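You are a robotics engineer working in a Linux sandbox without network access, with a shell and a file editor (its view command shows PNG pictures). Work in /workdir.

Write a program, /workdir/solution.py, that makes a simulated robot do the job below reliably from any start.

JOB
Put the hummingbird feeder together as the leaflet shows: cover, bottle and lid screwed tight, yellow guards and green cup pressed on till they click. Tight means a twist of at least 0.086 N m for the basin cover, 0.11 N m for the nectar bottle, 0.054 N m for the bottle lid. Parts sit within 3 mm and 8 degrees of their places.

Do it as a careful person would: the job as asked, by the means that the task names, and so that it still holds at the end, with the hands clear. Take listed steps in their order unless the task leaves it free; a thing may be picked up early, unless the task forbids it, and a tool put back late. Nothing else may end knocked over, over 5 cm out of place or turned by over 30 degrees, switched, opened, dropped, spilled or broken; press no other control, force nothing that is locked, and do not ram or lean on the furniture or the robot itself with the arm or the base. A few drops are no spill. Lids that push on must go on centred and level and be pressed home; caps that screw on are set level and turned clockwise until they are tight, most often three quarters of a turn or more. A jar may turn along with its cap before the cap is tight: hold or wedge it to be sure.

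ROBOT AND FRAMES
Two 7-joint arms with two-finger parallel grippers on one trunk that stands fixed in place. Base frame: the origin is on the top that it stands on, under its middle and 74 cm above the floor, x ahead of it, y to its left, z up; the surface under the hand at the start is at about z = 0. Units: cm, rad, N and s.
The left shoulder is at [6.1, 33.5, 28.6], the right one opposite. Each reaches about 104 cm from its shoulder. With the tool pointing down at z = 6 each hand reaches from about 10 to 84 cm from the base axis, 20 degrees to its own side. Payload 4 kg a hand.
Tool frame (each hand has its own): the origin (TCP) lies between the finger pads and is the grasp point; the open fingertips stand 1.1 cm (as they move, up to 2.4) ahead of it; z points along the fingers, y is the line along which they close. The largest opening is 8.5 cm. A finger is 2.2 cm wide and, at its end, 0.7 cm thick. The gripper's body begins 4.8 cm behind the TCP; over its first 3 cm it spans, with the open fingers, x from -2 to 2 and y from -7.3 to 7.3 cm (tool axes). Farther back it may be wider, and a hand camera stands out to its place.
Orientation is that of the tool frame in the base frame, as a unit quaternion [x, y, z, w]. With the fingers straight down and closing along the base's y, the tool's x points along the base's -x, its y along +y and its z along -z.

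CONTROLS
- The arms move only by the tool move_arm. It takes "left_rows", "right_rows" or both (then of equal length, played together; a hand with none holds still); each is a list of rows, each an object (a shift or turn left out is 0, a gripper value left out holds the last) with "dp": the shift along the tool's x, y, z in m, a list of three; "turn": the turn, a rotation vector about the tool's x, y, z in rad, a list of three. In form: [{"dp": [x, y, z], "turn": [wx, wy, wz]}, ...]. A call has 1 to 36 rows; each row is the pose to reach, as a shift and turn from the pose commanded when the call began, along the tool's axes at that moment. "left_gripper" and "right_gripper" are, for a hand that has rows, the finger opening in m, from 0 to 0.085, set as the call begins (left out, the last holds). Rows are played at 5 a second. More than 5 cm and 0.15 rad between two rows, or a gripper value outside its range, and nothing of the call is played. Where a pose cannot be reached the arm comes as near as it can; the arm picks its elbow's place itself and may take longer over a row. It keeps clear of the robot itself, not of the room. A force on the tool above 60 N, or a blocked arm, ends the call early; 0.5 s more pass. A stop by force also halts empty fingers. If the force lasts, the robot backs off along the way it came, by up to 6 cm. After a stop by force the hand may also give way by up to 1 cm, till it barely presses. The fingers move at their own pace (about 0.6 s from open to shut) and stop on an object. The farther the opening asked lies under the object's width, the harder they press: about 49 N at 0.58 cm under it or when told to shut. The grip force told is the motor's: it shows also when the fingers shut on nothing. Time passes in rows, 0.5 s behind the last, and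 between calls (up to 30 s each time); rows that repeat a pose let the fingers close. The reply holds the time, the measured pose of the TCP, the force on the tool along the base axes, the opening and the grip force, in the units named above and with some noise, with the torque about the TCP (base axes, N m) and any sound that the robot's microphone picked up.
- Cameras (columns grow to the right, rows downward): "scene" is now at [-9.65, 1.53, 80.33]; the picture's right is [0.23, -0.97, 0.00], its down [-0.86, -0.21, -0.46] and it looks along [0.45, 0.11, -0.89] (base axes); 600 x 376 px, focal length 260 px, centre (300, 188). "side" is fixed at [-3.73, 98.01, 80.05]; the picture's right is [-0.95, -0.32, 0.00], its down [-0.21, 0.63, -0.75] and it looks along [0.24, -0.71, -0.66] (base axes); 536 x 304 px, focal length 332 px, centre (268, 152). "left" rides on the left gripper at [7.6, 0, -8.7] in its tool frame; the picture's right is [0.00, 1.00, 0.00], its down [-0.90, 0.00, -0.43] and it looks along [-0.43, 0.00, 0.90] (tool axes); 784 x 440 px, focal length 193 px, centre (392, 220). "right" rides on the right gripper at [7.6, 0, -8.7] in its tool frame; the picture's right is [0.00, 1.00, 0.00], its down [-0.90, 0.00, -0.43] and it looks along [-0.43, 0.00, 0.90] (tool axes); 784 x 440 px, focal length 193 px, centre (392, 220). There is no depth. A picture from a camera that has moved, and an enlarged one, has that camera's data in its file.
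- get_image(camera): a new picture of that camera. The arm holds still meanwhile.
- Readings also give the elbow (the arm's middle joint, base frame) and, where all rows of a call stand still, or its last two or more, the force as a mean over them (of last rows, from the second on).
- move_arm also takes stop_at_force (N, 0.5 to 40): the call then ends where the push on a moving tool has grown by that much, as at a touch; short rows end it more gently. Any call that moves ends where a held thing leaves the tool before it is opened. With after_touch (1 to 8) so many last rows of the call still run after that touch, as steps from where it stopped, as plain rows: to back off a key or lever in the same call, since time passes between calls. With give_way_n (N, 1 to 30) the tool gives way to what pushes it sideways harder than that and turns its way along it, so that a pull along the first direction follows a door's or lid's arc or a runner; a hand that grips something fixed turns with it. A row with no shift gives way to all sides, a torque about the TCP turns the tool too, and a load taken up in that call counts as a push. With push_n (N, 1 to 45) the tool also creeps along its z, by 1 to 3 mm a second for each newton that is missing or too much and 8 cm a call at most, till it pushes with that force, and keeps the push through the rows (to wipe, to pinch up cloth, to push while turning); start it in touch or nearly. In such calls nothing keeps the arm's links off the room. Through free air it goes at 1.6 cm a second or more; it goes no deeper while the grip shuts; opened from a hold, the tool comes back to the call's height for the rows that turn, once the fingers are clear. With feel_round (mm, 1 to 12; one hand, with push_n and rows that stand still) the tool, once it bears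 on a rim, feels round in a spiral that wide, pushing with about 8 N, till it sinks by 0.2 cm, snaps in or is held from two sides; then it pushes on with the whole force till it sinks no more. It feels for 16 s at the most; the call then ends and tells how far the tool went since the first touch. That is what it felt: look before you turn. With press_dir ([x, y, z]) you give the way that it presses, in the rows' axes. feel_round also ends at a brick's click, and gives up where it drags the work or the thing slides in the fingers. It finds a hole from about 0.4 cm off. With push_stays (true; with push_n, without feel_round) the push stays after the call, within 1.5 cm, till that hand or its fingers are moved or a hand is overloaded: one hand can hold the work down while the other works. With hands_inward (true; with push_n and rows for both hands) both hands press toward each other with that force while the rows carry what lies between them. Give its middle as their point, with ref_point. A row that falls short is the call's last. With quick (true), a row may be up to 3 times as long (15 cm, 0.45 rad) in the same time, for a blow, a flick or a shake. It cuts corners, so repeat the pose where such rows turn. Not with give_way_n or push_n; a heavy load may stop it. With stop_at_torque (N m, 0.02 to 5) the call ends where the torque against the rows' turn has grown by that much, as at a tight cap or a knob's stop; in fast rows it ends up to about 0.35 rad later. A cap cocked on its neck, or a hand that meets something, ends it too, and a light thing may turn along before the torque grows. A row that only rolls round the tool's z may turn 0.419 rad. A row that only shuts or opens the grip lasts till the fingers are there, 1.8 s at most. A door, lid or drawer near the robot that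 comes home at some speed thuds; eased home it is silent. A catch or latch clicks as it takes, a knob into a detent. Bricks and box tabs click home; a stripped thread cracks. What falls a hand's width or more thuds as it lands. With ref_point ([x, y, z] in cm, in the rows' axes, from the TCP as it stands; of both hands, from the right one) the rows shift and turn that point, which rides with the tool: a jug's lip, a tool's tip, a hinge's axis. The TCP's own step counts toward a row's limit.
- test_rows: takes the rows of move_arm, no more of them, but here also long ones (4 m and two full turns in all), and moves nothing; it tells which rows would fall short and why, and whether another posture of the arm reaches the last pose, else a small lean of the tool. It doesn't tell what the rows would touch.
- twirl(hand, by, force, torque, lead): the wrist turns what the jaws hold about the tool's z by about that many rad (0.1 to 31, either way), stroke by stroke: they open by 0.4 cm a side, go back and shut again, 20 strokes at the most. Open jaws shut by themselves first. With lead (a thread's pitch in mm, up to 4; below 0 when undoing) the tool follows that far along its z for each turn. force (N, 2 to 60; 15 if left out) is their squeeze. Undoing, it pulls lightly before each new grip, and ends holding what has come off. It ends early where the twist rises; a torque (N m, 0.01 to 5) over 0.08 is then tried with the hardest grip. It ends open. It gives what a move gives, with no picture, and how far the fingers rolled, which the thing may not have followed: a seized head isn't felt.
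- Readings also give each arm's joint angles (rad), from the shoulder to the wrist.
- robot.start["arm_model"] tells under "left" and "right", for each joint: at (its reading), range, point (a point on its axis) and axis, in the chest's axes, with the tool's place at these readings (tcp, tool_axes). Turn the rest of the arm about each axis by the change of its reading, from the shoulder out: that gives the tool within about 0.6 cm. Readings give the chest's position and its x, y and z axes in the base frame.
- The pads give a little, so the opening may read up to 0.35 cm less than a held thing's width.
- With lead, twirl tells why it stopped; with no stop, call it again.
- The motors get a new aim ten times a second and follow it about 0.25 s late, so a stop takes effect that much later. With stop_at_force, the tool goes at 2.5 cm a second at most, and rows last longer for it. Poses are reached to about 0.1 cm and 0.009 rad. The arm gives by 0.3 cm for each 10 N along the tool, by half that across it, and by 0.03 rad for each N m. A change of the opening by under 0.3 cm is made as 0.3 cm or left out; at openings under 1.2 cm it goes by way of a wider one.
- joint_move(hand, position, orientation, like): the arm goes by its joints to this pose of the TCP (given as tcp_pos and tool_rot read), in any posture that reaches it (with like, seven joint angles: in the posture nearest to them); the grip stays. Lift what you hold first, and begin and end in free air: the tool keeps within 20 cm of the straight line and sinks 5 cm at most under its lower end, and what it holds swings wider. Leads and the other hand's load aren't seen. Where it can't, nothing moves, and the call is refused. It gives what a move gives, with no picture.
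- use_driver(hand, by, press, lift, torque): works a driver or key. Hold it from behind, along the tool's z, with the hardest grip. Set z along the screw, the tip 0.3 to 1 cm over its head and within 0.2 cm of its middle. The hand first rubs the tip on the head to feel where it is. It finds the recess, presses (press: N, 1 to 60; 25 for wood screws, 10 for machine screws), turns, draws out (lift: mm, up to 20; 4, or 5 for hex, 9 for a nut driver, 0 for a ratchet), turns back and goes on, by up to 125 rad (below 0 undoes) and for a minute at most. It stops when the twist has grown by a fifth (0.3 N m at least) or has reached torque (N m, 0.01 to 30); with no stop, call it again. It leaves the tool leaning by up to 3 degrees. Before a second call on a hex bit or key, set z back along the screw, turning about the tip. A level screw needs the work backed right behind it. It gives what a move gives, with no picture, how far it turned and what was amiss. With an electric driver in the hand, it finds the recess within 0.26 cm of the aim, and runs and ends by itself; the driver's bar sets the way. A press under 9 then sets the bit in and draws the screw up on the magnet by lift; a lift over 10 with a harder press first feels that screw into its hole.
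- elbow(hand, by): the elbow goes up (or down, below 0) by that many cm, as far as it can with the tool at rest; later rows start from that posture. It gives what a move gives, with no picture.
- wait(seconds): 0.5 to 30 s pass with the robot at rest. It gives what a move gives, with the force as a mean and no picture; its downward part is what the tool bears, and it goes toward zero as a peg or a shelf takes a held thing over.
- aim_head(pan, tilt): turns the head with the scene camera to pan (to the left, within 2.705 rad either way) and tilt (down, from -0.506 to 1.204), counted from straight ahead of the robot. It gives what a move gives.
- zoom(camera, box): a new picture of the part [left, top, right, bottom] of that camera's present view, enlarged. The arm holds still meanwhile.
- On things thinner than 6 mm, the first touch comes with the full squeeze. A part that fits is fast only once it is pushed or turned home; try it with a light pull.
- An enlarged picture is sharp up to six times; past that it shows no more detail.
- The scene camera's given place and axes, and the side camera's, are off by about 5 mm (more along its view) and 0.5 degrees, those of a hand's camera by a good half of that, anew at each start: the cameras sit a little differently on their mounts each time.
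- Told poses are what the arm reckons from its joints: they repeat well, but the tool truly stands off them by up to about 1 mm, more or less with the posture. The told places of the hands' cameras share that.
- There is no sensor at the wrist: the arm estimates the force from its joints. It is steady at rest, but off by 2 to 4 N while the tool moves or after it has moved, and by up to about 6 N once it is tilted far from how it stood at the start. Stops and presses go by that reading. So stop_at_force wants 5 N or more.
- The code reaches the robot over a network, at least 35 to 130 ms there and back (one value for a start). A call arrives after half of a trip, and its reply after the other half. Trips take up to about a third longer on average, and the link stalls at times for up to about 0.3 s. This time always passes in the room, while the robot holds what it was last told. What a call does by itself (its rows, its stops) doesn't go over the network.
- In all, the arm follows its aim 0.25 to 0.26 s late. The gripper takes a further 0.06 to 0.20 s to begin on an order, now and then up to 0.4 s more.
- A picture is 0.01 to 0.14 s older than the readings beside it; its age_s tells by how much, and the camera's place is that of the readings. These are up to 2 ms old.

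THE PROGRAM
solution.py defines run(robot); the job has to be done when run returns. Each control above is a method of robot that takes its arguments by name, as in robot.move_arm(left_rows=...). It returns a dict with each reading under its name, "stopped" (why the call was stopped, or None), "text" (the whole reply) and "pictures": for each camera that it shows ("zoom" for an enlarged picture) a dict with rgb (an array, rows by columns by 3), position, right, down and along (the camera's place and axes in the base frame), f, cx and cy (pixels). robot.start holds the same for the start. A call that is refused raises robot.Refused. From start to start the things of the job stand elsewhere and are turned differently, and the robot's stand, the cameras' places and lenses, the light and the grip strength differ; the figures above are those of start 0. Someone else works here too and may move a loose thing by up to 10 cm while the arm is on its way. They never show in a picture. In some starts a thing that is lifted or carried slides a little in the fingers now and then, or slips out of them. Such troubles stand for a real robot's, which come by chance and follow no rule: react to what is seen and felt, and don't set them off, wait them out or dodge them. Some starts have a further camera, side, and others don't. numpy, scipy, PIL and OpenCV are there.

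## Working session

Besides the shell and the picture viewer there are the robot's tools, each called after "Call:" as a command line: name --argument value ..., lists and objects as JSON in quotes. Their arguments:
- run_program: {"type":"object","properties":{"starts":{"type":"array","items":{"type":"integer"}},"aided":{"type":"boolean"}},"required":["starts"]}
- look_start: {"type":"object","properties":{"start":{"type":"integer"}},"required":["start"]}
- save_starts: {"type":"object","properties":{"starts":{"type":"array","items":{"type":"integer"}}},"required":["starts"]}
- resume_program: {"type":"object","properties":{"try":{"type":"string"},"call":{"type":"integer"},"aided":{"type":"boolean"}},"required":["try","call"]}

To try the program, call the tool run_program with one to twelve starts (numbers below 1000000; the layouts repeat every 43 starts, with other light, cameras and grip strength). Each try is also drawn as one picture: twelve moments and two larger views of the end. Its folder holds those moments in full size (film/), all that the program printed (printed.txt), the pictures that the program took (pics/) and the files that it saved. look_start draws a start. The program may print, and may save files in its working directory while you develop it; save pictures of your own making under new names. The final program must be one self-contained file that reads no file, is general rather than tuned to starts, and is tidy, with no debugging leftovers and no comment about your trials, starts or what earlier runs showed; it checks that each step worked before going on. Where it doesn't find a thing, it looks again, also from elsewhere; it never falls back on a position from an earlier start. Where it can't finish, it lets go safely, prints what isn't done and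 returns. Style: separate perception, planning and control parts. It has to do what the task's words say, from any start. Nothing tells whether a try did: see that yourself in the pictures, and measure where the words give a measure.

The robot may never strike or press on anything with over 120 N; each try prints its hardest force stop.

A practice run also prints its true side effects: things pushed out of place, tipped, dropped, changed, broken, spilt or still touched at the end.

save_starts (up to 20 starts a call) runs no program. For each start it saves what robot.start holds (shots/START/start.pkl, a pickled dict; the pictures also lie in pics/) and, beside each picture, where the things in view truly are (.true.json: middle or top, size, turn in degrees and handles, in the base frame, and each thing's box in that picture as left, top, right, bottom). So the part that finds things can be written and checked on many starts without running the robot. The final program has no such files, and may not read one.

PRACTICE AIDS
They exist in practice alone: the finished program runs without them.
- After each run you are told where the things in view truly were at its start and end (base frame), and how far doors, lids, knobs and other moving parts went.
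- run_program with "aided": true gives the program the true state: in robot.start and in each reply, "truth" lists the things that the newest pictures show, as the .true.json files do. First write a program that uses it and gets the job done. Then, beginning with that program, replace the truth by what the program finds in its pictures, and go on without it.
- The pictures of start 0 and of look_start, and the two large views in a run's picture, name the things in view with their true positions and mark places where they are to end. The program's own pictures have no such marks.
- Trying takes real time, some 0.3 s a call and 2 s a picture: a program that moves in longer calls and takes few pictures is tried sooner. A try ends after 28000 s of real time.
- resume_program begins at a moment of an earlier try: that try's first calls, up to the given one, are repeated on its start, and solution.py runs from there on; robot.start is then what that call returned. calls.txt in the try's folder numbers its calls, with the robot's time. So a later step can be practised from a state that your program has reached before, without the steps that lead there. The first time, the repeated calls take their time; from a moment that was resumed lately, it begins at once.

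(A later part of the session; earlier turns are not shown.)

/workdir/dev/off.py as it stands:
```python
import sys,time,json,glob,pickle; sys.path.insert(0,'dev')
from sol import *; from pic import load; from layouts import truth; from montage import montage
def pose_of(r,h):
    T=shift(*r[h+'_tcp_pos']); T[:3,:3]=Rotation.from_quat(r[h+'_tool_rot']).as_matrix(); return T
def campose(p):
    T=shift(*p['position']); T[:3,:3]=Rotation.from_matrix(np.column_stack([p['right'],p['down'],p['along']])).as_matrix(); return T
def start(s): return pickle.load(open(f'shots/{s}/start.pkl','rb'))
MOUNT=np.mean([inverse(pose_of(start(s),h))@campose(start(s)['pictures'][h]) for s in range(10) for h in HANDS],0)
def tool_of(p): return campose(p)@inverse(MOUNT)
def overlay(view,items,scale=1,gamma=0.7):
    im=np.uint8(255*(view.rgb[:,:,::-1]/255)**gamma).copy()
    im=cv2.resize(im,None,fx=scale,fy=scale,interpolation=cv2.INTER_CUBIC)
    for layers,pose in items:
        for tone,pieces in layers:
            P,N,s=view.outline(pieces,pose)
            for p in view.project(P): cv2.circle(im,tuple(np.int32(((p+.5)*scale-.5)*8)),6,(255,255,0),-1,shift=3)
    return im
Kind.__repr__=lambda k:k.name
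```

```bash
cd /workdir && cat src/35_scene.py
```

```text
# ======================================================================================
# Perception: what lies where on the table
# ======================================================================================

WEAK_SCORE, FAIR_SCORE, GOOD_SCORE, SURE_SCORE = 0.35, 0.45, 0.62, 0.75
ARM_REACH, WALL_GAP = 112.0, 1.5


class Scene:
    """The things found so far. Those in mounted make up the feeder, basin first."""

    def __init__(self, shoulders):
        self.shoulders = shoulders
        self.things, self.mounted = [], []
        self.held = None
        self.leaflet, self.table = None, None
        self.refuted = []

    def loose(self, kind):
        return [t for t in self.things if t.kind is kind and t not in self.mounted and t is not self.held]

    def fitted(self, kind):
        return [t for t in self.mounted if t.kind is kind]

    def missing(self):
        return [kind for kind in KINDS if sum(t.kind is kind for t in self.things) < kind.count]

    def obstacles(self):
        return [t for t in self.things if t is not self.held]

    def refute(self, thing):
        """Forgets a thing; the like of it will need more proof at that place."""
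        self.things = [t for t in self.things if t is not thing]
        self.refuted.append(thing)

    def find_furniture(self, views):
        """Finds the leaflet and the table, and tells whether it did."""
        if self.leaflet is None:
            self.leaflet = find_leaflet(views, ARM_REACH)
        if self.leaflet is not None:
            for view in views:
                self.hide_leaflet(view)
            self.table = find_table(views, self.leaflet)
        return self.table is not None

    def outside(self, points):
        """How far points lie beyond the table's edges, seen from above."""
        return (np.abs(apply(inverse(self.table), points)[..., :2]) - TABLE_HALVES).max(axis=-1)

    def wall_distance(self, points):
        """A wall may rise just behind each edge of the table but the one that the leaflet faces."""
        if self.table is None:
            return np.full(points.shape[:-1], np.inf)
        x, y, _ = np.moveaxis(apply(inverse(self.table), points), -1, 0)
        return np.minimum(TABLE_HALVES[0] - x, TABLE_HALVES[1] - np.abs(y)) + WALL_GAP

    def leaflet_distance(self, points):
        if self.leaflet is None:
            return np.full(points.shape[:-1], np.inf)
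        x, y, z = np.moveaxis(apply(inverse(self.leaflet), points), -1, 0)
        slope = unit(LEAFLET_RISE)
        profile = np.max([z * slope[0] - x * slope[2], z - LEAFLET_RISE[2], x - LEAFLET_DEPTH], axis=0)
        beside = np.abs(y) - LEAFLET_HALF_WIDTH
        return np.hypot(np.maximum(profile, 0), np.maximum(beside, 0)) + np.minimum(np.maximum(profile, beside), 0)

    def hide_leaflet(self, view):
        if self.leaflet is not None:
            view.hide([np.vstack([LEAFLET_FACE, LEAFLET_FOOT])], self.leaflet, 0.015)

    def update(self, view, middle, radius, wanted=None):
        """Refits the loose things within a circle, and seeks those that are missing or have been moved;
        the wanted one even if little of its place shows. Returns the things that the view bears out."""
        view = view.without(self.mounted + [self.held] * bool(self.held), 0.015)
        borne_out, doubted = self.refit(view, middle, radius, wanted)
        return borne_out + self.seek(view, middle, radius + 8, doubted)

    def refit(self, view, middle, radius, wanted=None):
        """Refits the things that rest within a circle. Returns those borne out and those in doubt."""
        borne_out, doubted = [], []
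        for thing in [t for kind in KINDS for t in self.loose(kind) if norm((t.middle - middle)[:2]) < radius]:
            if thing.astray:
                continue
            again = fit_resting(view, thing.kind, thing.pose, 0.6)
            if thing is wanted and again.score < SURE_SCORE:
                again = best_of([again, fit_resting(view, thing.kind, thing.pose, 2.0)])
            alone = all(t.kind is not thing.kind or t.floor_distance(again.middle) > 0 for t in borne_out)
            if alone and again.score > (GOOD_SCORE if thing is wanted else SURE_SCORE):
                thing.pose = again.pose
                borne_out.append(thing)
            elif thing is wanted or view.share_seen(thing) > 0.8:
                doubted.append(thing)
        return borne_out, doubted

    def seek(self, view, middle, radius, doubted):
        """Seeks missing things, and doubted ones anew, within a circle. Returns those that it finds."""
        finds = []
        for kind in KINDS:
            if kind not in self.missing() and all(t.kind is not kind for t in doubted):
                continue
            for found in detect(view, kind, middle, radius, lambda spots: self.vacant(kind, spots, doubted)):
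                former = min((t for t in doubted if t.kind is kind), default=None,
                             key=lambda t: norm(t.middle - found.middle))
                near = former and norm(former.middle - found.middle) < 3
                if found.score < (GOOD_SCORE if near else SURE_SCORE):
                    continue
                if not self.vacant(kind, found.middle[None], doubted)[0]:
                    continue
                if near or former and kind not in self.missing():
                    doubted.remove(former)
                    former.move_to(found.pose)
                    former.examined = False
                    finds.append(former)
                elif kind in self.missing():
                    self.things.append(found)
                    finds.append(found)
        return finds

    def survey(self, fresh, older):
        """Takes stock of the loose things anew, the large ones first. What was known and what the fresh
        views suggest is weighed in all views, and the guesses best borne out are kept."""
        known = [t for kind in KINDS for t in self.loose(kind)]
        self.things = [t for t in self.things if t not in known]
        for kinds in [KINDS[:3]] + [(kind,) for kind in KINDS[3:]]:
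            if not set(kinds) & set(self.missing()):
                continue
            in_the_way = [t for t in self.things if (t.kind, *kinds) != (BLOCK, SEAL)]
            views = [view.without(in_the_way, 0.004) for view in fresh + older]
            guesses = []
            for kind in [kind for kind in kinds if kind in self.missing()]:
                guesses += [(t, 0.3) for t in known if t.kind is kind]
                for view in views[:len(fresh)]:
                    found = detect(view, kind, self.table[:3, 3], norm(TABLE_HALVES), lambda s: self.vacant(kind, s))
                    guesses += [(t, 0.0) for t in found if t.score > GOOD_SCORE]
            things = [weigh(views, guess) for guess, _ in guesses]
            for thing, (_, credit) in zip(things, guesses):
                thing.score += credit - 0.6 * sum(t.kind is thing.kind and norm(t.middle - thing.middle) < 2
                                                  for t in self.refuted)
            for thing in sorted(things, key=lambda t: -t.score):
                wanted = thing.score > 0.2 and thing.kind in self.missing()
                if wanted and self.vacant(thing.kind, thing.middle[None], (), 1)[0]:
                    self.things.append(thing)

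    def likely_spots(self, views, kind, middle, radius):
        """Where two views from above suggest that a part of the kind has fallen; best first."""
        for view in views:
            self.refit(view.without(self.mounted, 0.015), middle, radius)
        views = [view.without(self.alike(kind), 0.006) for view in views]
        top = max([1.5] + [t.place[2] + t.kind.height for t in self.mounted if t.kind.radius > 6])
        heights = np.arange(0.3, top + kind.blob[0] + 0.5, 0.4)
        spots = spot_raised_blobs(views, kind, middle, radius, heights)
        resting = [t for view in views for t in detect(view, kind, middle, radius, lambda s: self.vacant(kind, s))]
        if resting and best_of(resting).score > GOOD_SCORE:
            first = apply(best_of(resting).pose, kind.blob[0] * UP)
            spots = np.vstack([first, spots[norm((spots - first)[:, :2]) > 1]])
        return spots[self.outside(spots) < 0]

    def examine(self, views, kind, spot):
        """The part of the kind that two close views show near a spot, lying any way."""
        alike = [] if kind.contour else self.alike(kind)
        views = [view.without(alike, 0.006).without(self.things, 0.004, spot[2] + 0.5) for view in views]
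        found = fit_astray(views, kind, spot)
        found.come_to_rest()
        return found

    def alike(self, kind):
        return [t for t in self.things if t.kind.colour == kind.colour]

    def vacant(self, kind, spots, doubted=(), margin=0.0):
        """Whether a part of the kind could lie at the spots, by a margin away from the like of it."""
        free = (self.outside(spots) < 0) & (self.leaflet_distance(spots) > 0)
        for other in self.obstacles():
            if other not in doubted and {kind, other.kind} != {SEAL, BLOCK}:
                free &= other.floor_distance(spots) > margin * (other.kind is kind)
        if kind is SEAL:
            blocks = [norm((spots - block.place)[:, :2]) < 2.5 for block in self.loose(BLOCK)]
            free &= np.any(blocks, axis=0) == (spots[:, 2] > 1)
        return free

    @property
    def site(self):
        """The feeder's middle, on the table's level."""
        return self.mounted[0].place * (1, 1, 0)

    @property
    def tower(self):
        """The parts that stand on the cover's neck and hide it."""
        return [t for t in self.mounted if t.kind in (BOTTLE, LID, MOAT)]

    def add_to_feeder(self, thing):
        seat = min(self.seats(thing.kind), key=lambda place: norm(place - thing.place))
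        thing.pose = standing(seat, yaw_of(thing.pose), thing.kind.seat)
        self.mounted.append(thing)

    def ports(self):
        """The places of the four ports, on the table's level."""
        yaw = yaw_of(self.fitted(COVER)[0].pose)
        return [self.site + PORT_RADIUS * heading(yaw + i * np.pi / 2) for i in range(4)]

    def pegs(self):
        """What else may stand up from the feeder: its ports, and the moat while its place isn't known."""
        pegs = [Thing(PEG, standing(place, z=COVER.seat)) for place in self.ports()] if self.fitted(COVER) else []
        if self.fitted(LID) and MOAT in self.missing():
            pegs.append(Thing(MOAT, standing(self.site, z=MOAT.seat)))
        return pegs

    def seats(self, kind):
        """The places on the feeder, on the table's level, that still lack a part of the kind."""
        places = self.ports() if kind.count > 1 else [self.site]
        return [p for p in places if all(norm((t.place - p)[:2]) > 1 for t in self.fitted(kind))]

    def fit_seated(self, view, thing):
        """Fits a part that has just been put on, at the height of its seat."""
        seat = min(self.seats(thing.kind), key=lambda place: norm(place - thing.place))
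        if thing.kind is RING:
            return self.fit_ring(view, seat)
        return fit_resting(view, thing.kind, standing(seat, yaw_of(thing.pose), thing.kind.seat), 0.5)

    def seated(self, thing):
        """Whether a thing sits in one of the places that lack it."""
        off = min(norm((thing.place - place)[:2]) for place in self.seats(thing.kind))
        return off < 0.35 and abs(thing.place[2] - thing.kind.seat) < 0.3 and tilt_of(thing.pose) < 0.12

    def feeder(self, period=COVER.period):
        """The foot of the feeder as far as it is put together, as one thing whose turn is sought within a period."""
        basin = self.mounted[0]
        if self.fitted(BOTTLE):
            return Thing(CLOSED_BASIN, basin.pose)
        if not self.fitted(COVER):
            return Thing(RINGED_BASIN if self.fitted(RING) else BASIN, basin.pose)
        pose = standing(self.site, yaw_of(self.fitted(COVER)[0].pose))
        rim, neck, ports = ([piece + COVER.seat * UP for piece in pieces] for _, pieces in COVER.layers)
        layers = [("red", rim + [HUB]), ("dark", neck)]
        covered = {kind: [any(norm((t.place - place)[:2]) < 1 for t in self.fitted(kind)) for place in self.ports()]
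                   for kind in (FLOWER, GUARD)}
        pegs = [np.maximum(port, (-np.inf, -np.inf, GUARD.seat * flower))
                for port, flower, guard in zip(ports, covered[FLOWER], covered[GUARD]) if not guard]
        guards = repeated(GUARD.pieces[0] + (PORT_RADIUS, 0, GUARD.seat), 4)
        guards = [piece for piece, there in zip(guards, covered[GUARD]) if there]
        layers += [layer for layer in (("shade", pegs), ("yellow", guards)) if layer[1]]
        petals = [apply(inverse(pose) @ flower.pose, piece) for flower in self.fitted(FLOWER) for piece in PETALS]
        return Thing(Kind("feeder", layers, COVER.solids, CLOSED_BASIN.blob, period=period, marks=(("white", petals),)), pose)

    def track_feeder(self, view, radius=14):
        """Refits the feeder, or seeks it within a radius if it has been moved. Tells whether it was found."""
        feeder = self.feeder()
        before = feeder.pose
        found = fit_any_turn(view, feeder.kind, feeder.place, 0, 0, yaw_of(before))
        if found.score < GOOD_SCORE:
            view, kind = view.without(self.loose(COVER)), self.feeder(2 * np.pi).kind
            found = best_of([found] + detect(view, kind, feeder.place, radius, lambda s: self.outside(s) < 0, yaw_of(before)))
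        if found.score > WEAK_SCORE:
            self.carry_feeder(found.pose @ inverse(before))
        return found.score > WEAK_SCORE

    def track_top(self, view):
        """Refits the feeder by its topmost part, the bottle or the lid. Tells whether that shows."""
        top = self.mounted[-1]
        found = fit_resting(view, BOTTLE_MOUTH if top.kind is BOTTLE else top.kind, top.pose, 0.6)
        if found.score > FAIR_SCORE:
            self.carry_feeder(shift(*found.place - top.place))
        return found.score > FAIR_SCORE

    def carry_feeder(self, motion):
        for thing in self.mounted:
            thing.pose = motion @ thing.pose

    def fit_ring(self, view, place):
        others = [t for t in self.mounted if t.kind not in (BASIN, RING, FLOWER, GUARD)]
        return fit_any_turn(view.without(others + [Thing(BASIN, self.mounted[0].pose)], 0.004), RING, place, 0, RING.seat)

    def track_ring(self, view):
        """Refits the perch ring round the basin. Tells by how much it has turned, or None if it doesn't show."""
        ring = self.fitted(RING)[0]
        found = self.fit_ring(view, ring.place)
        if found.score < 0.3:
            return None
        before = yaw_of(ring.pose)
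        ring.move_to(found.pose)
        return wrap(yaw_of(ring.pose) - before)
```

```bash
cd /workdir && cat src/55_handler.py
```

```text
# ======================================================================================
# Control: finding, taking, carrying and setting down
# ======================================================================================

HEAD_AIMS = ((0.0, 1.1), (0.5, 1.0), (-0.5, 1.0))
STRAY_RANGE = 22.0


class Handler:
    """Moves things about, one hand at a time; the other arm stays parked."""

    def __init__(self, link):
        self.link = link
        self.arms = {hand: Arm(link, hand) for hand in HANDS}
        self.scene = Scene([arm.kinematics.shoulder for arm in self.arms.values()])
        self.eyes = Eyes(link, self.arms, self.scene)
        self.planner = Planner(self.scene, self.arms)
        self.arm = self.arms[HANDS[0]]
        self.grasp = None
        self.overviews = [self.eyes.view_of(camera, link.readings["pictures"][camera]) for camera in self.eyes.sizes]

    @property
    def load(self):
        return apply(inverse(self.grasp), self.scene.held.kind.surface) if self.scene.held else None

    def follow(self, arm, posture, pose=None):
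        route = self.planner.route(arm.hand, posture, arm.opening, self.load)
        try:
            if route is None:
                raise Refusal(f"the {arm.hand} arm has no clear way")
            for via in route[:-1]:
                arm.swing(via)
            arm.swing(posture, pose)
        except Refusal:
            arm.bumps.append(posture)
            raise

    def park(self, *hands):
        for hand in hands:
            posture = self.planner.park_posture(hand)
            if np.abs(self.arms[hand].joints - posture).max() > 0.3:
                self.follow(self.arms[hand], posture)

    def use(self, hand):
        self.park(*[other for other in HANDS if other != hand])
        self.arm = self.arms[hand]

    def adopt(self, plan):
        """Uses the hand that a plan begins with, and returns the rest of the plan."""
        if plan is None:
            raise Trouble("neither arm has room")
        self.use(plan[0])
        return plan[1:]

    def travel(self, pose):
        arm = self.arm
        step = arm.step_to(pose)
        if norm(step[:3]) < 2.5 and norm(step[3:]) < 0.3:
            arm.glide(pose)
        else:
            posture = self.planner.posture_for(arm.hand, pose, arm.opening, self.load)
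            if posture is None:
                raise Trouble(f"the {arm.hand} arm has no room at its goal")
            self.follow(arm, posture, pose)
        self.check_hold()
        if norm(arm.step_to(pose)[:3]) > 1:
            raise Trouble(f"the {arm.hand} arm was held up")

    def outlooks(self):
        """Moves the cameras to one place after another, and names those that then see the table anew."""
        self.park(*HANDS)
        middle = 0.0 if self.scene.table is None else azimuth(self.scene.table[:3, 3] + (10, 0, 0))
        for number, (pan, tilt) in enumerate(HEAD_AIMS):
            self.link.call("aim_head", pan=float(middle + pan), tilt=tilt)
            yield ["scene"] if number else list(self.eyes.sizes)
        for hand in HANDS:
            for bearing in np.radians([-70, -35, 0, 35, 70]):
                place = self.arms[hand].kinematics.shoulder * (1, 1, 0) + 36 * heading(bearing) + 32 * UP
                pose = pointing_down(place, bearing)
                if self.scene.table is not None and self.planner.posture_for(hand, pose, FULL_OPENING) is not None:
                    self.use(hand)
                    self.travel(pose)
                    yield [hand, "scene"]

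    def search(self, kind=None):
        """Takes stock of the table, from more and more places until a part of the kind shows or nothing is missing."""
        scene, views = self.scene, []
        for cameras in self.outlooks():
            wholes = [self.eyes.glance(camera) for camera in cameras]
            if self.overviews is not None:
                self.overviews += wholes
                if not scene.find_furniture(self.overviews):
                    continue
                self.overviews = None
            fresh = [self.eyes.panorama(*pair) for pair in zip(cameras, wholes)]
            scene.survey(fresh, views)
            views = (views + fresh)[-6:]
            if scene.loose(kind) or not scene.missing():
                break
        if scene.table is None:
            raise Trouble("the table and the leaflet don't show")

    def sight(self, thing):
        """Looks at a thing from where the hand is, and around it if it has gone. Tells whether its pose is known."""
        kind, before = thing.kind, thing.middle
        size = kind.radius + kind.height / 2
        if thing.astray:
            return thing.examined and lies_as_thought(self.eyes.look(self.arm.hand, before - UP, size + 2), thing)
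        for radius in (size + 6, 25):
            view = self.eyes.look(self.arm.hand, before * (1, 1, 0), radius)
            if thing in self.scene.update(view, before, radius, thing):
                return kind is not GUARD or norm(thing.middle - before) > 2.5 or lies_as_thought(view, thing)
        return False

    def look_at_feeder(self, radius=7.5, things=()):
        """A close view of the feeder's foot and of some things on or beside it."""
        foot = lathe((radius, 1.5), (radius, 2.6), (6, 6.5), at=self.scene.site)
        return self.eyes.frame(self.arm.hand, np.vstack([foot] + [apply(t.pose, t.kind.surface) for t in things]))

    def find_feeder(self):
        """Looks down on the feeder, and from higher up round its last place if it has gone."""
        scene = self.scene
        top = max(thing.place[2] + thing.kind.height for thing in scene.mounted)
        for rise, radius in ((top, 10), (top + 15, 35)):
            self.travel(*self.adopt(self.planner.viewpoint(scene.site + rise * UP)))
            if scene.track_feeder(self.look_at_feeder(radius).without(scene.tower), radius):
                return

    def view_pair(self, place, rise, radius):
        """Views of a place from two sides."""
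        views = []
        for pose in self.adopt(self.planner.viewpoint_pair(place, rise))[0]:
            self.travel(pose)
            self.eyes.calibrate(self.arm.hand)
            views.append(self.eyes.look(self.arm.hand, place - 1.5 * UP, radius))
        return views

    def track_down(self, thing):
        """Seeks a thing round its last place, from above and then from close by, however it may lie."""
        scene, kind, middle = self.scene, thing.kind, thing.middle * (1, 1, 0)
        scene.refute(thing)
        if scene.mounted and norm(middle - scene.site) < STRAY_RANGE:
            self.find_feeder()
        size = max(kind.radius, kind.height - kind.blob[0])
        views = self.view_pair(middle, 22, STRAY_RANGE + size)
        for spot in scene.likely_spots(views, kind, middle, STRAY_RANGE)[:4]:
            found = scene.examine(self.view_pair(spot, 8 + size, size + 2.5), kind, spot)
            if found.score > (WEAK_SCORE if kind is BOTTLE else FAIR_SCORE):
                thing.pose, thing.examined = found.pose, True
                scene.things.append(scene.refuted.pop())
                return
        raise Trouble(f"the {kind.name} is not where it was")

    def confirm(self, thing):
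        if not self.sight(thing):
            self.track_down(thing)

    def visit(self, thing):
        """Takes a close look at a thing."""
        self.travel(*self.adopt(self.planner.viewpoint(thing.middle)))
        self.eyes.calibrate(self.arm.hand)
        self.confirm(thing)

    def take(self, thing, choose):
        """Takes a thing by the move that choose plans, and returns that move."""
        seen = False
        for _ in range(7):
            move = choose()
            if move is None:
                return None
            self.use(move.hand)
            hover = backed_off(thing.pose @ move.grasp, hover_height(thing))
            step = self.arm.step_to(hover)
            if seen and norm(step[:3]) < 2.2 and norm(step[3:]) < 0.3:
                self.close_on(thing, move.grasp)
                return move
            self.arm.grip(opening_for(thing.kind))
            self.travel(hover)
            self.eyes.calibrate(move.hand)
            self.confirm(thing)
            seen = True
        raise Trouble(f"the {thing.kind.name} doesn't stay in place")

    def close_on(self, thing, grasp):
        """Shuts the fingers on a thing and lifts it. If that fails, it takes a new look at how it lies."""
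        arm, kind, tool = self.arm, thing.kind, thing.pose @ grasp
        hover = backed_off(tool, hover_height(thing))
        thing.examined, self.grasp = False, grasp
        self.planner.misses.append(tool)
        arm.glide(hover)
        arm.feel_to(backed_off(tool, 1.6), 0.5, 12)
        if arm.feel_to(tool, 0.4, 10) < 0.35:
            self.squeeze(kind)
        if not self.holds(kind):
            arm.grip(opening_for(kind))
            arm.glide(hover)
            self.track_down(thing)
            raise Trouble(f"the fingers missed the {kind.name}")
        across = 0.0 if kind.grip[0] else (inverse(arm.pose) @ thing.pose @ shift(z=kind.grip[1]))[1, 3]
        self.grasp = inverse(thing.pose) @ arm.pose @ shift(y=across)
        self.scene.held, arm.carrying = thing, True
        arm.glide(hover, 1.2)
        self.check_hold()
        self.planner.misses.pop()

    def squeeze(self, kind):
        width = width_of(kind, self.grasp)
        self.arm.stay(6, opening=width - (kind.squeeze if width > 1 else 0.9))

    def holds(self, kind):
        """Whether the fingers bear on something as wide as a part of the kind. The seal stays round on a peg."""
        width = width_of(kind, self.grasp)
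        widest = 2 * kind.radius if kind is SEAL and width > 1 else width
        return max(width - 0.3, 0.1) < self.arm.opening < widest + 0.35 and self.arm.reading("grasp_force") > 0.35

    def check_hold(self):
        """Makes sure that the fingers still have their load. The soft seal may be seen there though it isn't felt."""
        arm, thing = self.arm, self.scene.held
        if not thing:
            return
        thing.pose = arm.pose @ inverse(self.grasp)
        if not (self.holds(thing.kind) or thing.kind is SEAL and self.check_grasp(self.eyes.look(arm.hand, thing.place, 4))):
            arm.carrying = False
            raise Slip(f"the {thing.kind.name} slipped out of the fingers")

    def check_grasp(self, view):
        """Refits the held thing between the fingers; tells whether it shows there and hasn't slid outward.
        A white flower may barely show against the table, and is too thin to slide far."""
        thing, tool = self.scene.held, self.arm.pose
        firm, loose = (fit_held(view, thing.kind, tool, self.grasp, self.arm.opening, slide) for slide in (0.06, 1.0))
        slid = (loose.middle - firm.middle) @ tool[:3, 2] * (loose.score > firm.score - 0.03)
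        found = loose if abs(slid) > 0.33 and thing.kind is not FLOWER else firm
        if found.score > FAIR_SCORE:
            thing.pose, self.grasp = found.pose, inverse(found.pose) @ tool
        return thing.kind is FLOWER or found.score > FAIR_SCORE and slid < 0.33

    def let_go(self, rise):
        """Opens the fingers and draws them off the held thing."""
        thing, self.scene.held, self.arm.carrying = self.scene.held, None, False
        thing.pose = self.arm.pose @ inverse(self.grasp)
        self.arm.grip(SEAL_RELEASE if thing.kind is SEAL else opening_for(thing.kind))
        self.arm.glide(backed_off(self.arm.pose, rise), 1.2)

    def set_down(self, goal):
        """Sets the held thing down on the table in the goal pose."""
        arm, thing = self.arm, self.scene.held
        self.travel(backed_off(goal @ self.grasp, 5))
        view = self.eyes.look(arm.hand, goal[:3, 3], thing.kind.radius + 9, thing.kind.height + 5)
        self.check_grasp(view)
        self.scene.update(view, goal[:3, 3], 14)
        tool = shift(z=-0.2) @ goal @ self.grasp
        arm.glide(shift(z=4) @ tool)
        if arm.feel_to(shift(z=finger_lift(tool, thing.kind)) @ tool) > 1.2:
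            arm.glide(shift(z=5) @ tool)
            raise Trouble(f"something is in the way of the {thing.kind.name}")
        self.let_go(hover_height(thing) + 1)
        thing.pose = end_pose(thing.kind, goal)
        self.confirm(thing)

    def empty_hand(self):
        """Sets down what the hand still carries at a free spot, or tracks down what it has lost."""
        thing, move = self.scene.held, Move(self.arm.hand, self.grasp, 0.0)
        if thing and self.arm.carrying:
            moves = (self.planner.set_downs(thing, move, np.eye(4))
                     or self.planner.set_downs(thing, move, laid_down(thing.kind, self.grasp)))
            if not moves:
                raise Trouble(f"there is no room to put the {thing.kind.name} down")
            self.set_down(moves[0].goal)
        elif thing:
            self.let_go(3)
            self.track_down(thing)

    def lower_load(self):
        """Lowers what the hand holds, right where it is, until it bears on something, and lets go."""
        self.arm.feel_to(shift(z=-self.arm.pose[2, 3]) @ self.arm.pose, 0.5)
        self.let_go(8)

    def shove(self, plan, opening):
        """Pushes with the fingertips as planned, and returns the push as far as it was made."""
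        start, push = self.adopt(plan)
        arm = self.arm
        arm.grip(opening)
        self.travel(backed_off(start, 5))
        made = 0.0
        if arm.feel_to(start) < 0.4:
            made = norm(push) - arm.feel_to(shift(*push) @ start)
            arm.glide(shift(*-unit(push)) @ arm.pose)
        arm.glide(backed_off(arm.pose, 8))
        return made * unit(push)

    def push_feeder(self, thing):
        """Pushes the feeder away from a thing that lies close to it. Tells whether there was a way to."""
        plan = self.planner.feeder_push(thing)
        if plan:
            pushed = self.shove(plan, PUSH_OPENING)
            self.scene.carry_feeder(shift(*pushed - PUSH_GAP * unit(pushed)))
        return bool(plan)

    def remove_hindrance(self, thing):
        """Sets a part aside that keeps the hand from a thing. Tells whether it did."""
        other = self.planner.hindrance(thing)
        move = other and self.take(other, lambda: self.planner.removal(other))
        if move:
            self.set_down(move.goal)
        return bool(move)

    def make_room(self, thing):
        """For a thing that the fingers can't get round: moves what is in the way, or pushes it into the open."""
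        if not (self.push_feeder(thing) or self.remove_hindrance(thing)):
            plan = self.planner.nudge(thing)
            if plan is None:
                raise Trouble(f"the {thing.kind.name} is out of reach")
            self.planner.nudges.append(unit(plan[2]))
            self.shove(plan, 0.0)
        self.track_down(thing)

    def fetch(self, thing):
        """Gets a thing upright into a hand that works on the feeder."""
        for _ in range(8):
            move = self.take(thing, lambda: self.planner.next_move(thing))
            if move is None and thing.examined:
                self.make_room(thing)
            elif move is None:
                self.track_down(thing)
            elif move.goal is None:
                return
            else:
                self.set_down(move.goal)
        raise Trouble(f"the {thing.kind.name} can't be brought to the feeder")
```

```bash
cd /workdir && python3 dev/replay.py 69_119 2 1 468 475 2>&1 | tail -5; cat dev/log.py | head -80
```

```text
# ---- dev logging (not part of the final program) ----
import time as _time, functools as _ft, traceback as _tb
np.set_printoptions(precision=2, suppress=True, linewidth=200)
_L = {'link': None, 'n': 0, 'depth': 0, 'inupd': 0}
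def _say(*a):
    l = _L['link']
    print('%4d %6.1f' % (_L['n'], l.readings['t'] if l else 0), ' ' * _L['depth'], *a, flush=True)
def _truth(name, near):
    c = [t for t in _L['link'].readings.get('truth', []) if t['name'] == name]
    if not c: return ''
    t = min(c, key=lambda t: norm(np.array(t['centre'][:2]) - near[:2]))
    return 'TRUE %s y%s t%s z%s' % (t['centre'][:2], t['yaw'], t['tilt'], t['foot_top_z'])
def _th(t): return '%s %s z%.2f y%.0f t%.1f s%.2f %s' % (t.kind.name.split()[-1], t.middle[:2], t.place[2], np.degrees(yaw_of(t.pose)), np.degrees(tilt_of(t.pose)), t.score, _truth(t.kind.name, t.middle))
def _fmt(v):
    if isinstance(v, Thing): return _th(v)
    if isinstance(v, Kind): return v.name
    if isinstance(v, Move): return 'Move(%s c%.1f lean%.0f goal %s)' % (v.hand, v.cost, np.degrees(lean_of(v.grasp)), None if v.goal is None else v.goal[:3, 3])
    if isinstance(v, np.ndarray) and v.shape == (4, 4): return 'P(%s y%.0f)' % (v[:3, 3], np.degrees(yaw_of(v)))
    if isinstance(v, (list, tuple)) and v and isinstance(v[0], Thing): return '\n        '.join([''] + [_th(t) for t in v])
    if isinstance(v, (View, Arm)) or callable(v): return ''
    if isinstance(v, np.ndarray) and v.ndim == 2: return str(v[:4].round(1).tolist())
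    if isinstance(v, float): return '%.2f' % v
    return str(v)
def _wrap(owner, name, pre=True, post=True, extra=None):
    f = getattr(owner, name) if owner else globals()[name]
    @_ft.wraps(f)
    def g(*a, **k):
        args = a[1:] if owner else a
        if pre: _say('>', name, *[_fmt(v) for v in args]); _L['depth'] += 1
        t0 = _time.process_time()
        if name == 'update': _L['inupd'] = 1
        if name.startswith('track'): _L['best'] = 0
        try: r = f(*a, **k)
        except Trouble as e:
            if not getattr(e, 'said', 0): _say('!! TROUBLE', name, e); e.said = 1; _L.setdefault('troubles', []).append('%d %s' % (_L['n'], e))
            raise
        finally:
            if pre: _L['depth'] -= 1
            if name == 'update': _L['inupd'] = 0
        if name == 'fit_resting': _L['best'] = max(_L.get('best', 0), r.score)
        if post and not (name == 'seek' and (not r or _L['inupd'])): _say('<', name, _fmt(r), extra(a, r) if extra else '', '(%.1fs cpu)' % (_time.process_time() - t0) if _time.process_time() - t0 > 1 else '')
        return r
    setattr(owner, name, g) if owner else globals().__setitem__(name, g)
_call = Link.call
def _lcall(self, control, **k):
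    _L['link'] = self; _L['n'] += 1
    try: r = _call(self, control, **k)
    except Trouble as e: _say('REFUSED', e); raise
    for h in HANDS:
        if h + '_rows' in k or (control == 'joint_move' and k['hand'] == h):
            o = {a.replace(h + '_', ''): round(b, 4) for a, b in k.items() if a not in (h + '_rows', 'position', 'orientation', 'like', 'hand')}
            skip = ('t:', 'left_', 'right_', 'chest', 'head', 'left joints allow', 'right joints allow')
            s = ' | '.join(l for l in r['text'].split('\n') if l and not l.startswith(skip))
            _say('  .', h[0], 'J' if control == 'joint_move' else '%dr' % len(k[h + '_rows']), o or '', r[h + '_tcp_pos'], 'F', r[h + '_ft_force'], 'Tz', r[h + '_torque'][2], 'w', r[h + '_grip_width'], 'g', r[h + '_grasp_force'], 'q3,7', r[h + '_joint angles'][2], r[h + '_joint angles'][6], s[:170])
    return r
Link.call = _lcall
for _n in ('mount', 'fetch', 'set_down', 'empty_hand', 'search', 'visit', 'close_on', 'insert', 'press_home', 'screw_home', 'sight_feeder', 'confirm', 'make_room', 'find_feeder', 'shove', 'level_seal'): _wrap(Assembler, _n, post=False)
_wrap(Assembler, 'track_down', extra=lambda a, r: _th(a[1])); _wrap(Scene, 'likely_spots', pre=False, extra=lambda a, r: ''); _wrap(Scene, 'examine', pre=False); _wrap(Scene, 'fit_seated', pre=False); _wrap(None, 'lies_as_thought', pre=False)
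_wrap(Assembler, 'inspect', extra=lambda a, r: _th(a[1]))
_wrap(Assembler, 'line_up')
_wrap(Scene, 'seek', pre=False)
_wrap(Scene, 'update', pre=False, extra=lambda a, r: 'missing %s' % [k.name for k in a[0].missing()])
_wrap(Scene, 'track_feeder', pre=False, extra=lambda a, r: _th((a[0].fitted(COVER) or a[0].mounted)[0]) + ' best %.2f' % _L['best'])
_wrap(Scene, 'track_top', pre=False, extra=lambda a, r: _th(a[0].mounted[-1]) + ' best %.2f' % _L['best'])
_wrap(None, 'fit_resting', pre=False, post=False)
_wrap(Scene, 'track_ring', pre=False, extra=lambda a, r: _th(a[0].fitted(RING)[0]) + ' best %.2f' % _L['best'])
_wrap(Planner, 'next_move', pre=False); _wrap(Planner, 'clear_basin', pre=False)
_wrap(None, 'fit_held', pre=False, extra=lambda a, r: 'in tool %s was %s rot %s' % ((inverse(a[2]) @ r.pose)[:3, 3], inverse(a[3])[:3, 3], np.degrees(rotation_vector(inverse(a[2]) @ r.pose @ a[3]))))
_wrap(None, 'fit_pads', pre=False); _wrap(None, 'find_leaflet', pre=False); _wrap(None, 'find_table', pre=False); _wrap(Scene, 'survey', pre=False, extra=lambda a, r: ' '.join('%s%s%.1f' % (t.kind.name.split()[-1][:4], t.middle[:2].round(), t.score) for t in a[0].things if t not in a[0].mounted) + ' missing %s' % [k.name for k in a[0].missing()])
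import pickle as _pk
_L['zooms'] = 0; _L['views'] = 0
_zoom = Eyes.zoom
def _lzoom(self, *a): _L['zooms'] += 1; return _zoom(self, *a)
Eyes.zoom = _lzoom
_view_of = Eyes.view_of
def _lview(self, camera, picture):
    v = _view_of(self, camera, picture); sc = self.scene; A = _L['asm']
    if not _L['link']: return v
    d = dict(n=_L['n'], camera=camera, last_zoom=_L['zooms'], shape=v.clear.shape, place=v.place, axes=v.axes, focal=v.focal, centre=v.centre,
             clear=cv2.imencode('.png', v.clear)[1], rgb=cv2.imencode('.png', np.uint8(np.clip(picture['rgb'], 0, 255)))[1], things=[(t.kind.name, t.pose.copy(), t.score) for t in sc.things], mounted=[sc.things.index(t) for t in sc.mounted if t in sc.things],
```

```bash
cd /workdir && cat src/20_parts.py
```

```text
# ======================================================================================
# What the parts and the gripper look like
# ======================================================================================

def lathe(*profile, at=(0.0, 0.0, 0.0), sides=64):
    """Corner points of a convex solid of revolution with the given (radius, height) profile."""
    around = np.array([heading(a) for a in np.arange(sides) * 2 * np.pi / sides])
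    return np.vstack([radius * around + height * UP for radius, height in profile]) + at


def box(xs, ys, zs):
    return np.array([(x, y, z) for x in xs for y in ys for z in zs], float)


def repeated(piece, times):
    return [apply(turn(z=2 * np.pi * i / times), piece) for i in range(times)]


def hoop(inner, outer, bottom, top, sides=40):
    """A ring as convex segments."""
    return repeated(np.array([r * heading(a) + z * UP for r in (inner, outer) for z in (bottom, top)
                              for a in (0, 2 * np.pi / sides)]), sides)


@dataclass(eq=False)
class Kind:
    """A kind of part.

    layers: (tone, convex pieces) whose outlines show in that tone of a picture.
    solids: (inner radius, outer radius, bottom, top) of rings that enclose it.
    blob: its most telling spot: (height on the axis, radii that have its colour, radii that lack it).
    grip: (radius, height, width, lowest fingertip height) of the place where it is held upright.
    seat: the height of its underside in the finished feeder.
    period: the turn after which it looks the same, 0 if it is round.
    rests: the (tilt, height of the origin) in which it may lie on the table.
    details: further layers that show only from close by.
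    marks: those that tell which end is up.
    edgewise: the layers that it shows instead when it stands on edge.
    contour: those that it shows even in front of its own colour.
    two_sided: whether it is the same upside down.
    squeeze: how far under its width the fingers are told to shut.
    """
    name: str
    layers: list
    solids: list
    blob: tuple
    grip: tuple = ()
    seat: float = 0.0
    period: float = 0.0
    rests: tuple = ((0.0, 0.0),)
    count: int = 1
    details: tuple = ()
    marks: tuple = ()
    edgewise: tuple = ()
    contour: tuple = ()
    two_sided: bool = False
    squeeze: float = 0.9

    @property
    def radius(self):
        return max(solid[1] for solid in self.solids)

    @property
    def height(self):
        return max(solid[3] for solid in self.solids)

    @property
    def colour(self):
        return next(tone for tone, _ in self.layers if tone != "pale")

    @property
    def on_side(self):
        """Its tilt and the height of its origin when it lies on its side."""
        return self.rests[0] if self.rests[0][0] else (np.pi / 2, self.radius)

    def looks(self, pose, details=True):
        """Its layers when it lies in a pose."""
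        if self.edgewise and abs(pose[2, 2]) < 0.8:
            return list(self.edgewise)
        return [*(self.contour or self.layers), *(self.details + self.marks) * details]

    @property
    def pieces(self):
        return [piece for _, pieces in self.layers for piece in pieces]

    @property
    def hulls(self):
        """Convex pieces that enclose it."""
        return [piece for inner, outer, bottom, top in self.solids
                for piece in (hoop(inner, outer, bottom, top) if inner else [lathe((outer, bottom), (outer, top))])]

    @property
    def surface(self):
        """Points all over its outside."""
        return np.vstack([lathe(*[(outer, z) for z in np.linspace(bottom, top, 2 + int((top - bottom) / 3))],
                                sides=6 + int(2 * outer)) for _, outer, bottom, top in self.solids])


def upside_down(kind):
    return shift(z=kind.height) @ turn(x=np.pi)


PORT_RADIUS, PORT_TIP, NECK_TIP, RIDGE_TOP = 4.4, 2.85, 2.9, 1.3
PORT = lathe((0.32, 1.2), (0.32, 2.68), (0.2, 2.82), at=(PORT_RADIUS, 0, 0), sides=16)

BASIN = Kind(
    "feeder basin",
    [("red", [lathe((4.2, 0), (5.6, 1.5), (5.6, 3.45)), lathe((6.2, 1.5), (6.2, 1.6))]),
     ("gleam", hoop(5.28, 5.6, 3.45, 3.45))],
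    [(0, 6.2, 0, 1.6), (5.25, 5.6, 0, 3.45)], (1.7, (0, 5), (7, 8)), grip=(5.44, 2.75, 0.35, 1.9))
RING = Kind(
    "perch ring",
    [("red", hoop(8.1, 8.7, 0, 1) + hoop(5.7, 6.16, 0, 1)),
     ("red", repeated(box((6.2, 8.1), (-0.33, 0.33), (0.3, 0.7)), 4))],
    [(8.1, 8.7, 0, 1), (5.7, 6.2, 0, 1)], (0.5, (8, 8.8), (9.6, 10.6)), grip=(8.38, 0.6, 0.7, 0.15),
    seat=1.6, period=np.pi / 2, two_sided=True)
COVER = Kind(
    "basin cover",
    [("red", [lathe((6.15, 0), (6.15, 1.05), (6.05, 1.15))]), ("dark", [lathe((0.87, NECK_TIP))]),
     ("shade", repeated(PORT, 4))],
    [(0, 6.15, 0, 1.2), (0, 1.3, 0, NECK_TIP)], (0.7, (1.5, 5.5), (6.8, 7.8)), grip=(0, 2.2, 2.6, 1.45),
    seat=2.58, period=np.pi / 2)
PETALS = [lathe((1.1, 0.75))] + repeated(lathe((0.52, 0.75), at=(0.96, 0, 0), sides=20), 6)
FLOWER = Kind(
    "port flower",
    [("white", PETALS)],
    [(0, 1.5, 0, 0.8)], (0.7, (0.5, 1.2), (1.9, 2.5)), grip=(0, 0.45, 2.72, 0.1),
    seat=3.8, period=np.pi / 3, count=4, details=(("dark", [lathe((0.375, 0.78), sides=24)]),), two_sided=True,
    edgewise=(("white", [np.vstack([piece, piece * (1, 1, 0)]) for piece in PETALS]),), squeeze=0.4)
GUARD = Kind(
    "bee guard",
    [("yellow", [lathe((0.745, 0), (0.745, 1.08), (0.7, 1.17), (0.53, 1.35), (0.15, 1.4), sides=32)])],
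    [(0, 0.75, 0, 1.4)], (0.7, (0, 0.55), (1.3, 1.9)), grip=(0, 0.6, 1.48, 0.25), seat=4.6, count=4,
    marks=(("dark", [lathe((0.125, 1.4), sides=16)]), ("dark", [lathe((0.38, 0), sides=24)])), squeeze=0.4)
SEAL = Kind(
    "seal ring",
    [("dark", hoop(1.365, 2, 0, 0.39, sides=32))],
    [(0, 2, 0, 0.4)], (0.2, (1.35, 2), (2.3, 2.7)), grip=(0, 0.2, 3.0, -0.4),
    seat=3.8, rests=((0.0, RIDGE_TOP), (0.0, 0.0)), two_sided=True, squeeze=0.0)
BLOCK = Kind(
    "drying block",
    [("wood", [box((-3, 3), (-2.5, 2.5), (0, 0.5)), box((-0.5, 0.5), (-2.5, 2.5), (0.5, RIDGE_TOP))])],
    [(0, 3.9, 0, 0.5), (0, 0.6, 0, RIDGE_TOP)], (0.5, (0, 2.8), (4.3, 5.3)), period=np.pi)
BOTTLE = Kind(
    "nectar bottle",
    [("pale", [lathe((1.9, 1.55), (2.62, 3.4), (2.62, 12.5))]), ("red", [lathe((1.97, 0), (1.97, 1.55))])],
    [(0, 2, 0, 1.5), (0, 2.6, 1.5, 12.5)], (0.8, (0, 1.9), (3, 3.8)), grip=(0, 11.5, 5.12, 10.2),
    seat=4.2, rests=((np.pi / 2, 2.6), (0.0, 0.0)), details=(("tint", [lathe((1.3, 1.55))]),))
CAP_AND_STUB = [lathe((3, 0), (3, 1.16), (2.8, 1.27)), lathe((0.375, 1.4), (0.375, 2.4), sides=16)]
LID = Kind(
    "bottle lid",
    [("red", CAP_AND_STUB)],
    [(0, 3, 0, 1.4), (0, 0.4, 0, 2.4)], (0.7, (0, 2.5), (3.7, 4.5)), grip=(0, 0.8, 5.93, 0.2), seat=15.8,
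    contour=(("red on red", CAP_AND_STUB),))
MOAT = Kind(
    "ant moat",
    [("green", [lathe((1.68, 0), (1.68, 1)), lathe((2.06, 1), (2.06, 1.3), (2.5, 3.6)),
                lathe((0.4, 3.6), (0.4, 4.7), (0.2, 6.5), sides=12)])],
    [(0, 2.5, 0, 3.6), (0, 1, 0, 6.6)], (2.2, (0, 1.7), (3.6, 4.4)), grip=(0, 3.3, 4.97, 2.1),
    seat=17.2, rests=((np.radians(81), 1.88), (0.0, 0.0)), details=(("dark", [lathe((2.19, 3.6))]),))
HUB = lathe((6.16, 1.5), (6.16, 2.6))
RINGED_BASIN = Kind(
    "basin with ring",
    [("red", hoop(8.1, 8.7, RING.seat, RING.seat + 1) + [HUB, BASIN.pieces[0]]), BASIN.layers[1]],
    BASIN.solids, (2.6, (0, 5.5), (10, 11)))
CLOSED_BASIN = Kind(
    "basin with cover",
    [("red", hoop(8.1, 8.7, RING.seat, RING.seat + 1) + [HUB, COVER.pieces[0] + COVER.seat * UP])],
    BASIN.solids, (3.2, (1.5, 5.5), (10, 11)))
BOTTLE_MOUTH = Kind("bottle's mouth", [("pale", [lathe((2.62, 12.5))])], BOTTLE.solids, ())
PEG = Kind("port", [], [(0, 0.32, 1.2, PORT_TIP)], ())
KINDS = (COVER, RING, BASIN, LID, BOTTLE, MOAT, BLOCK, SEAL, FLOWER, GUARD)

# The leaflet's frame lies in the middle of its foot line, with x toward its prop.
LEAFLET_HALF_WIDTH, LEAFLET_DEPTH = 21.0, 19.3
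LEAFLET_RISE = np.array([13.4, 0.0, 26.5])
LEAFLET_FOOT = box((0, LEAFLET_DEPTH), (-LEAFLET_HALF_WIDTH, LEAFLET_HALF_WIDTH), (0,))
LEAFLET_FACE = np.vstack([LEAFLET_FOOT[:2], LEAFLET_FOOT[:2] + LEAFLET_RISE])
# The table's frame lies in its middle, with x toward the long edge behind the leaflet.
TABLE_HALVES = np.array([41.0, 68.0])


@dataclass(eq=False)
class Thing:
    """A part in the room. It counts as examined while it lies as it was seen from two sides."""
    kind: Kind
    pose: np.ndarray
    score: float = 1.0
    examined: bool = False

    @property
    def place(self):
        return self.pose[:3, 3]

    @property
    def middle(self):
        return self.place + self.pose[:3, 2] * self.kind.height / 2

    @property
    def upright(self):
        return tilt_of(self.pose) < 0.3

    @property
    def astray(self):
        """Whether it lies otherwise than its kind rests on the table."""
        return all(abs(tilt_of(self.pose) - tilt) + abs(self.place[2] - height) > 0.02 for tilt, height in self.kind.rests)

    def come_to_rest(self):
        """Puts it flat on the table if that is where it nearly is."""
        if self.kind.two_sided and tilt_of(self.pose) > np.pi / 2:
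            self.pose = self.pose @ upside_down(self.kind)
        ways = [*self.kind.rests, self.kind.on_side, (np.pi, self.kind.height)]
        tilt, height = min(ways, key=lambda way: abs(tilt_of(self.pose) - way[0]) + 0.1 * abs(self.place[2] - way[1]))
        off = tilt - tilt_of(self.pose)
        if abs(off) * max(self.kind.radius, self.kind.height / 2) < 0.33:
            across = heading(azimuth(self.pose[:3, 2]) + np.pi / 2)
            level = shift(*self.middle) @ turn(*off * across) @ shift(*-self.middle) @ self.pose
            self.pose = shift(z=(height - level[2, 3]) * (abs(height - level[2, 3]) < 0.35)) @ level

    def move_to(self, pose):
        """Takes on a new pose, in that one of its equal-looking turns which is nearest to the old."""
        if self.upright and tilt_of(pose) < 0.3:
            change = wrap(yaw_of(pose) - yaw_of(self.pose))
            kept = wrap(change, self.kind.period) if self.kind.period else 0.0
            pose = pose @ turn(z=kept - change)
        self.pose = pose

    def distance(self, points):
        local = apply(inverse(self.pose), points)
        radius, height = norm(local[..., :2]), local[..., 2]
        gaps = []
        for inner, outer, bottom, top in self.kind.solids:
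            across = np.maximum(radius - outer, inner - radius if inner else -np.inf)
            along = np.maximum(bottom - height, height - top)
            gaps.append(np.hypot(np.maximum(across, 0), np.maximum(along, 0))
                        + np.minimum(np.maximum(across, along), 0))
        return np.min(gaps, axis=0)

    def floor_distance(self, places):
        """The distance from its footprint, seen from above."""
        inset = self.pose[:3, 2] * min(self.kind.radius, self.kind.height / 2) * 0.6
        ends = self.place + inset, self.place + self.pose[:3, 2] * self.kind.height - inset
        return segment_distance(places[..., :2], ends[0][:2], ends[1][:2]) - self.kind.radius


PAD_HALF_WIDTH = 1.1
FULL_OPENING = 8.5


def tip_reach(opening):
    """How far the fingertips stand ahead of the TCP; the fingers swing on 5.715 cm links."""
    return 2.44 - 5.715 + np.sqrt(5.715 ** 2 - (opening / 2 - 0.55) ** 2)


def pad_linings(opening):
    """The dark rubber on the two pads, in the tool frame."""
    tip = tip_reach(opening)
    edge = [(PAD_HALF_WIDTH - 0.5 + 0.5 * np.cos(a), tip - 0.5 + 0.5 * np.sin(a)) for a in np.linspace(0, np.pi / 2, 5)]
    return repeated(np.array([(side * x, opening / 2 + y, z) for x, z in edge + [(PAD_HALF_WIDTH, tip - 3.75)]
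                              for side in (-1, 1) for y in (0.03, 0.17)]), 2)


def gripper_pieces(opening):
    """All of the gripper that its own camera sees, in the tool frame."""
    tip, half, across = tip_reach(opening), opening / 2, (-PAD_HALF_WIDTH, PAD_HALF_WIDTH)
    pad = box(across, (half, half + 0.76), (tip - 3.75, tip))
    back = box(across, (half + 0.7, half + 1.35), (tip - 3.9, tip - 0.6))
    links = np.vstack([box((-1.5, 1.5), (half, half + 3.4), (tip - 3.8, tip - 5)), box((-2, 2), (0.6, 7.2), (-9.3,))])
    return repeated(pad, 2) + repeated(back, 2) + repeated(links, 2) + [box((-2, 2), (-3.2, 3.2), (-9.3, -4.9))]


def capsule_piece(a, b, radius):
    ball = lathe(*[(radius * np.cos(up), radius * np.sin(up)) for up in np.radians([-80, -40, 0, 40, 80])], sides=10)
    return np.vstack([ball + a, ball + b])


def finger_spheres(opening):
    """Rows of (x, y, z, radius) in the tool frame that cover the two fingers."""
    tip, half = tip_reach(opening), opening / 2
    one = [(x, half + 0.36, tip - 0.36, 0.36) for x in (-0.74, 0, 0.74)]
    one += [(x, half + 0.68, tip - back, 0.68) for x in (-0.45, 0.45) for back in (1.2, 2.3, 3.4)]
    return np.vstack([one, np.multiply(one, (1, -1, 1, 1))])


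def hand_spheres(opening):
    """Rows of (x, y, z, radius) in the tool frame that cover the gripper's body, camera and wrist."""
    tip, half = tip_reach(opening), opening / 2
    one = [(0, half + 1.9, tip - 5.4, 1.5), (0, 4.2 + half / 2.6, tip - 7.6, 1.7), (0, 5.4, tip - 9.8, 1.8),
           (0, 1.8, -7.4, 2.6), (6, 3, -15.3, 2.6)]
    middle = [(0, 0, -11.8, 4.1), (8, 0, -10.1, 2.2), (5, 0, -12, 1.5), (-4.4, 0, -10.3, 2.3),
              (0, 0, -17, 4.8), (0, 0, -23, 4.8)]
    return np.vstack([one, np.multiply(one, (1, -1, 1, 1)), middle])
```

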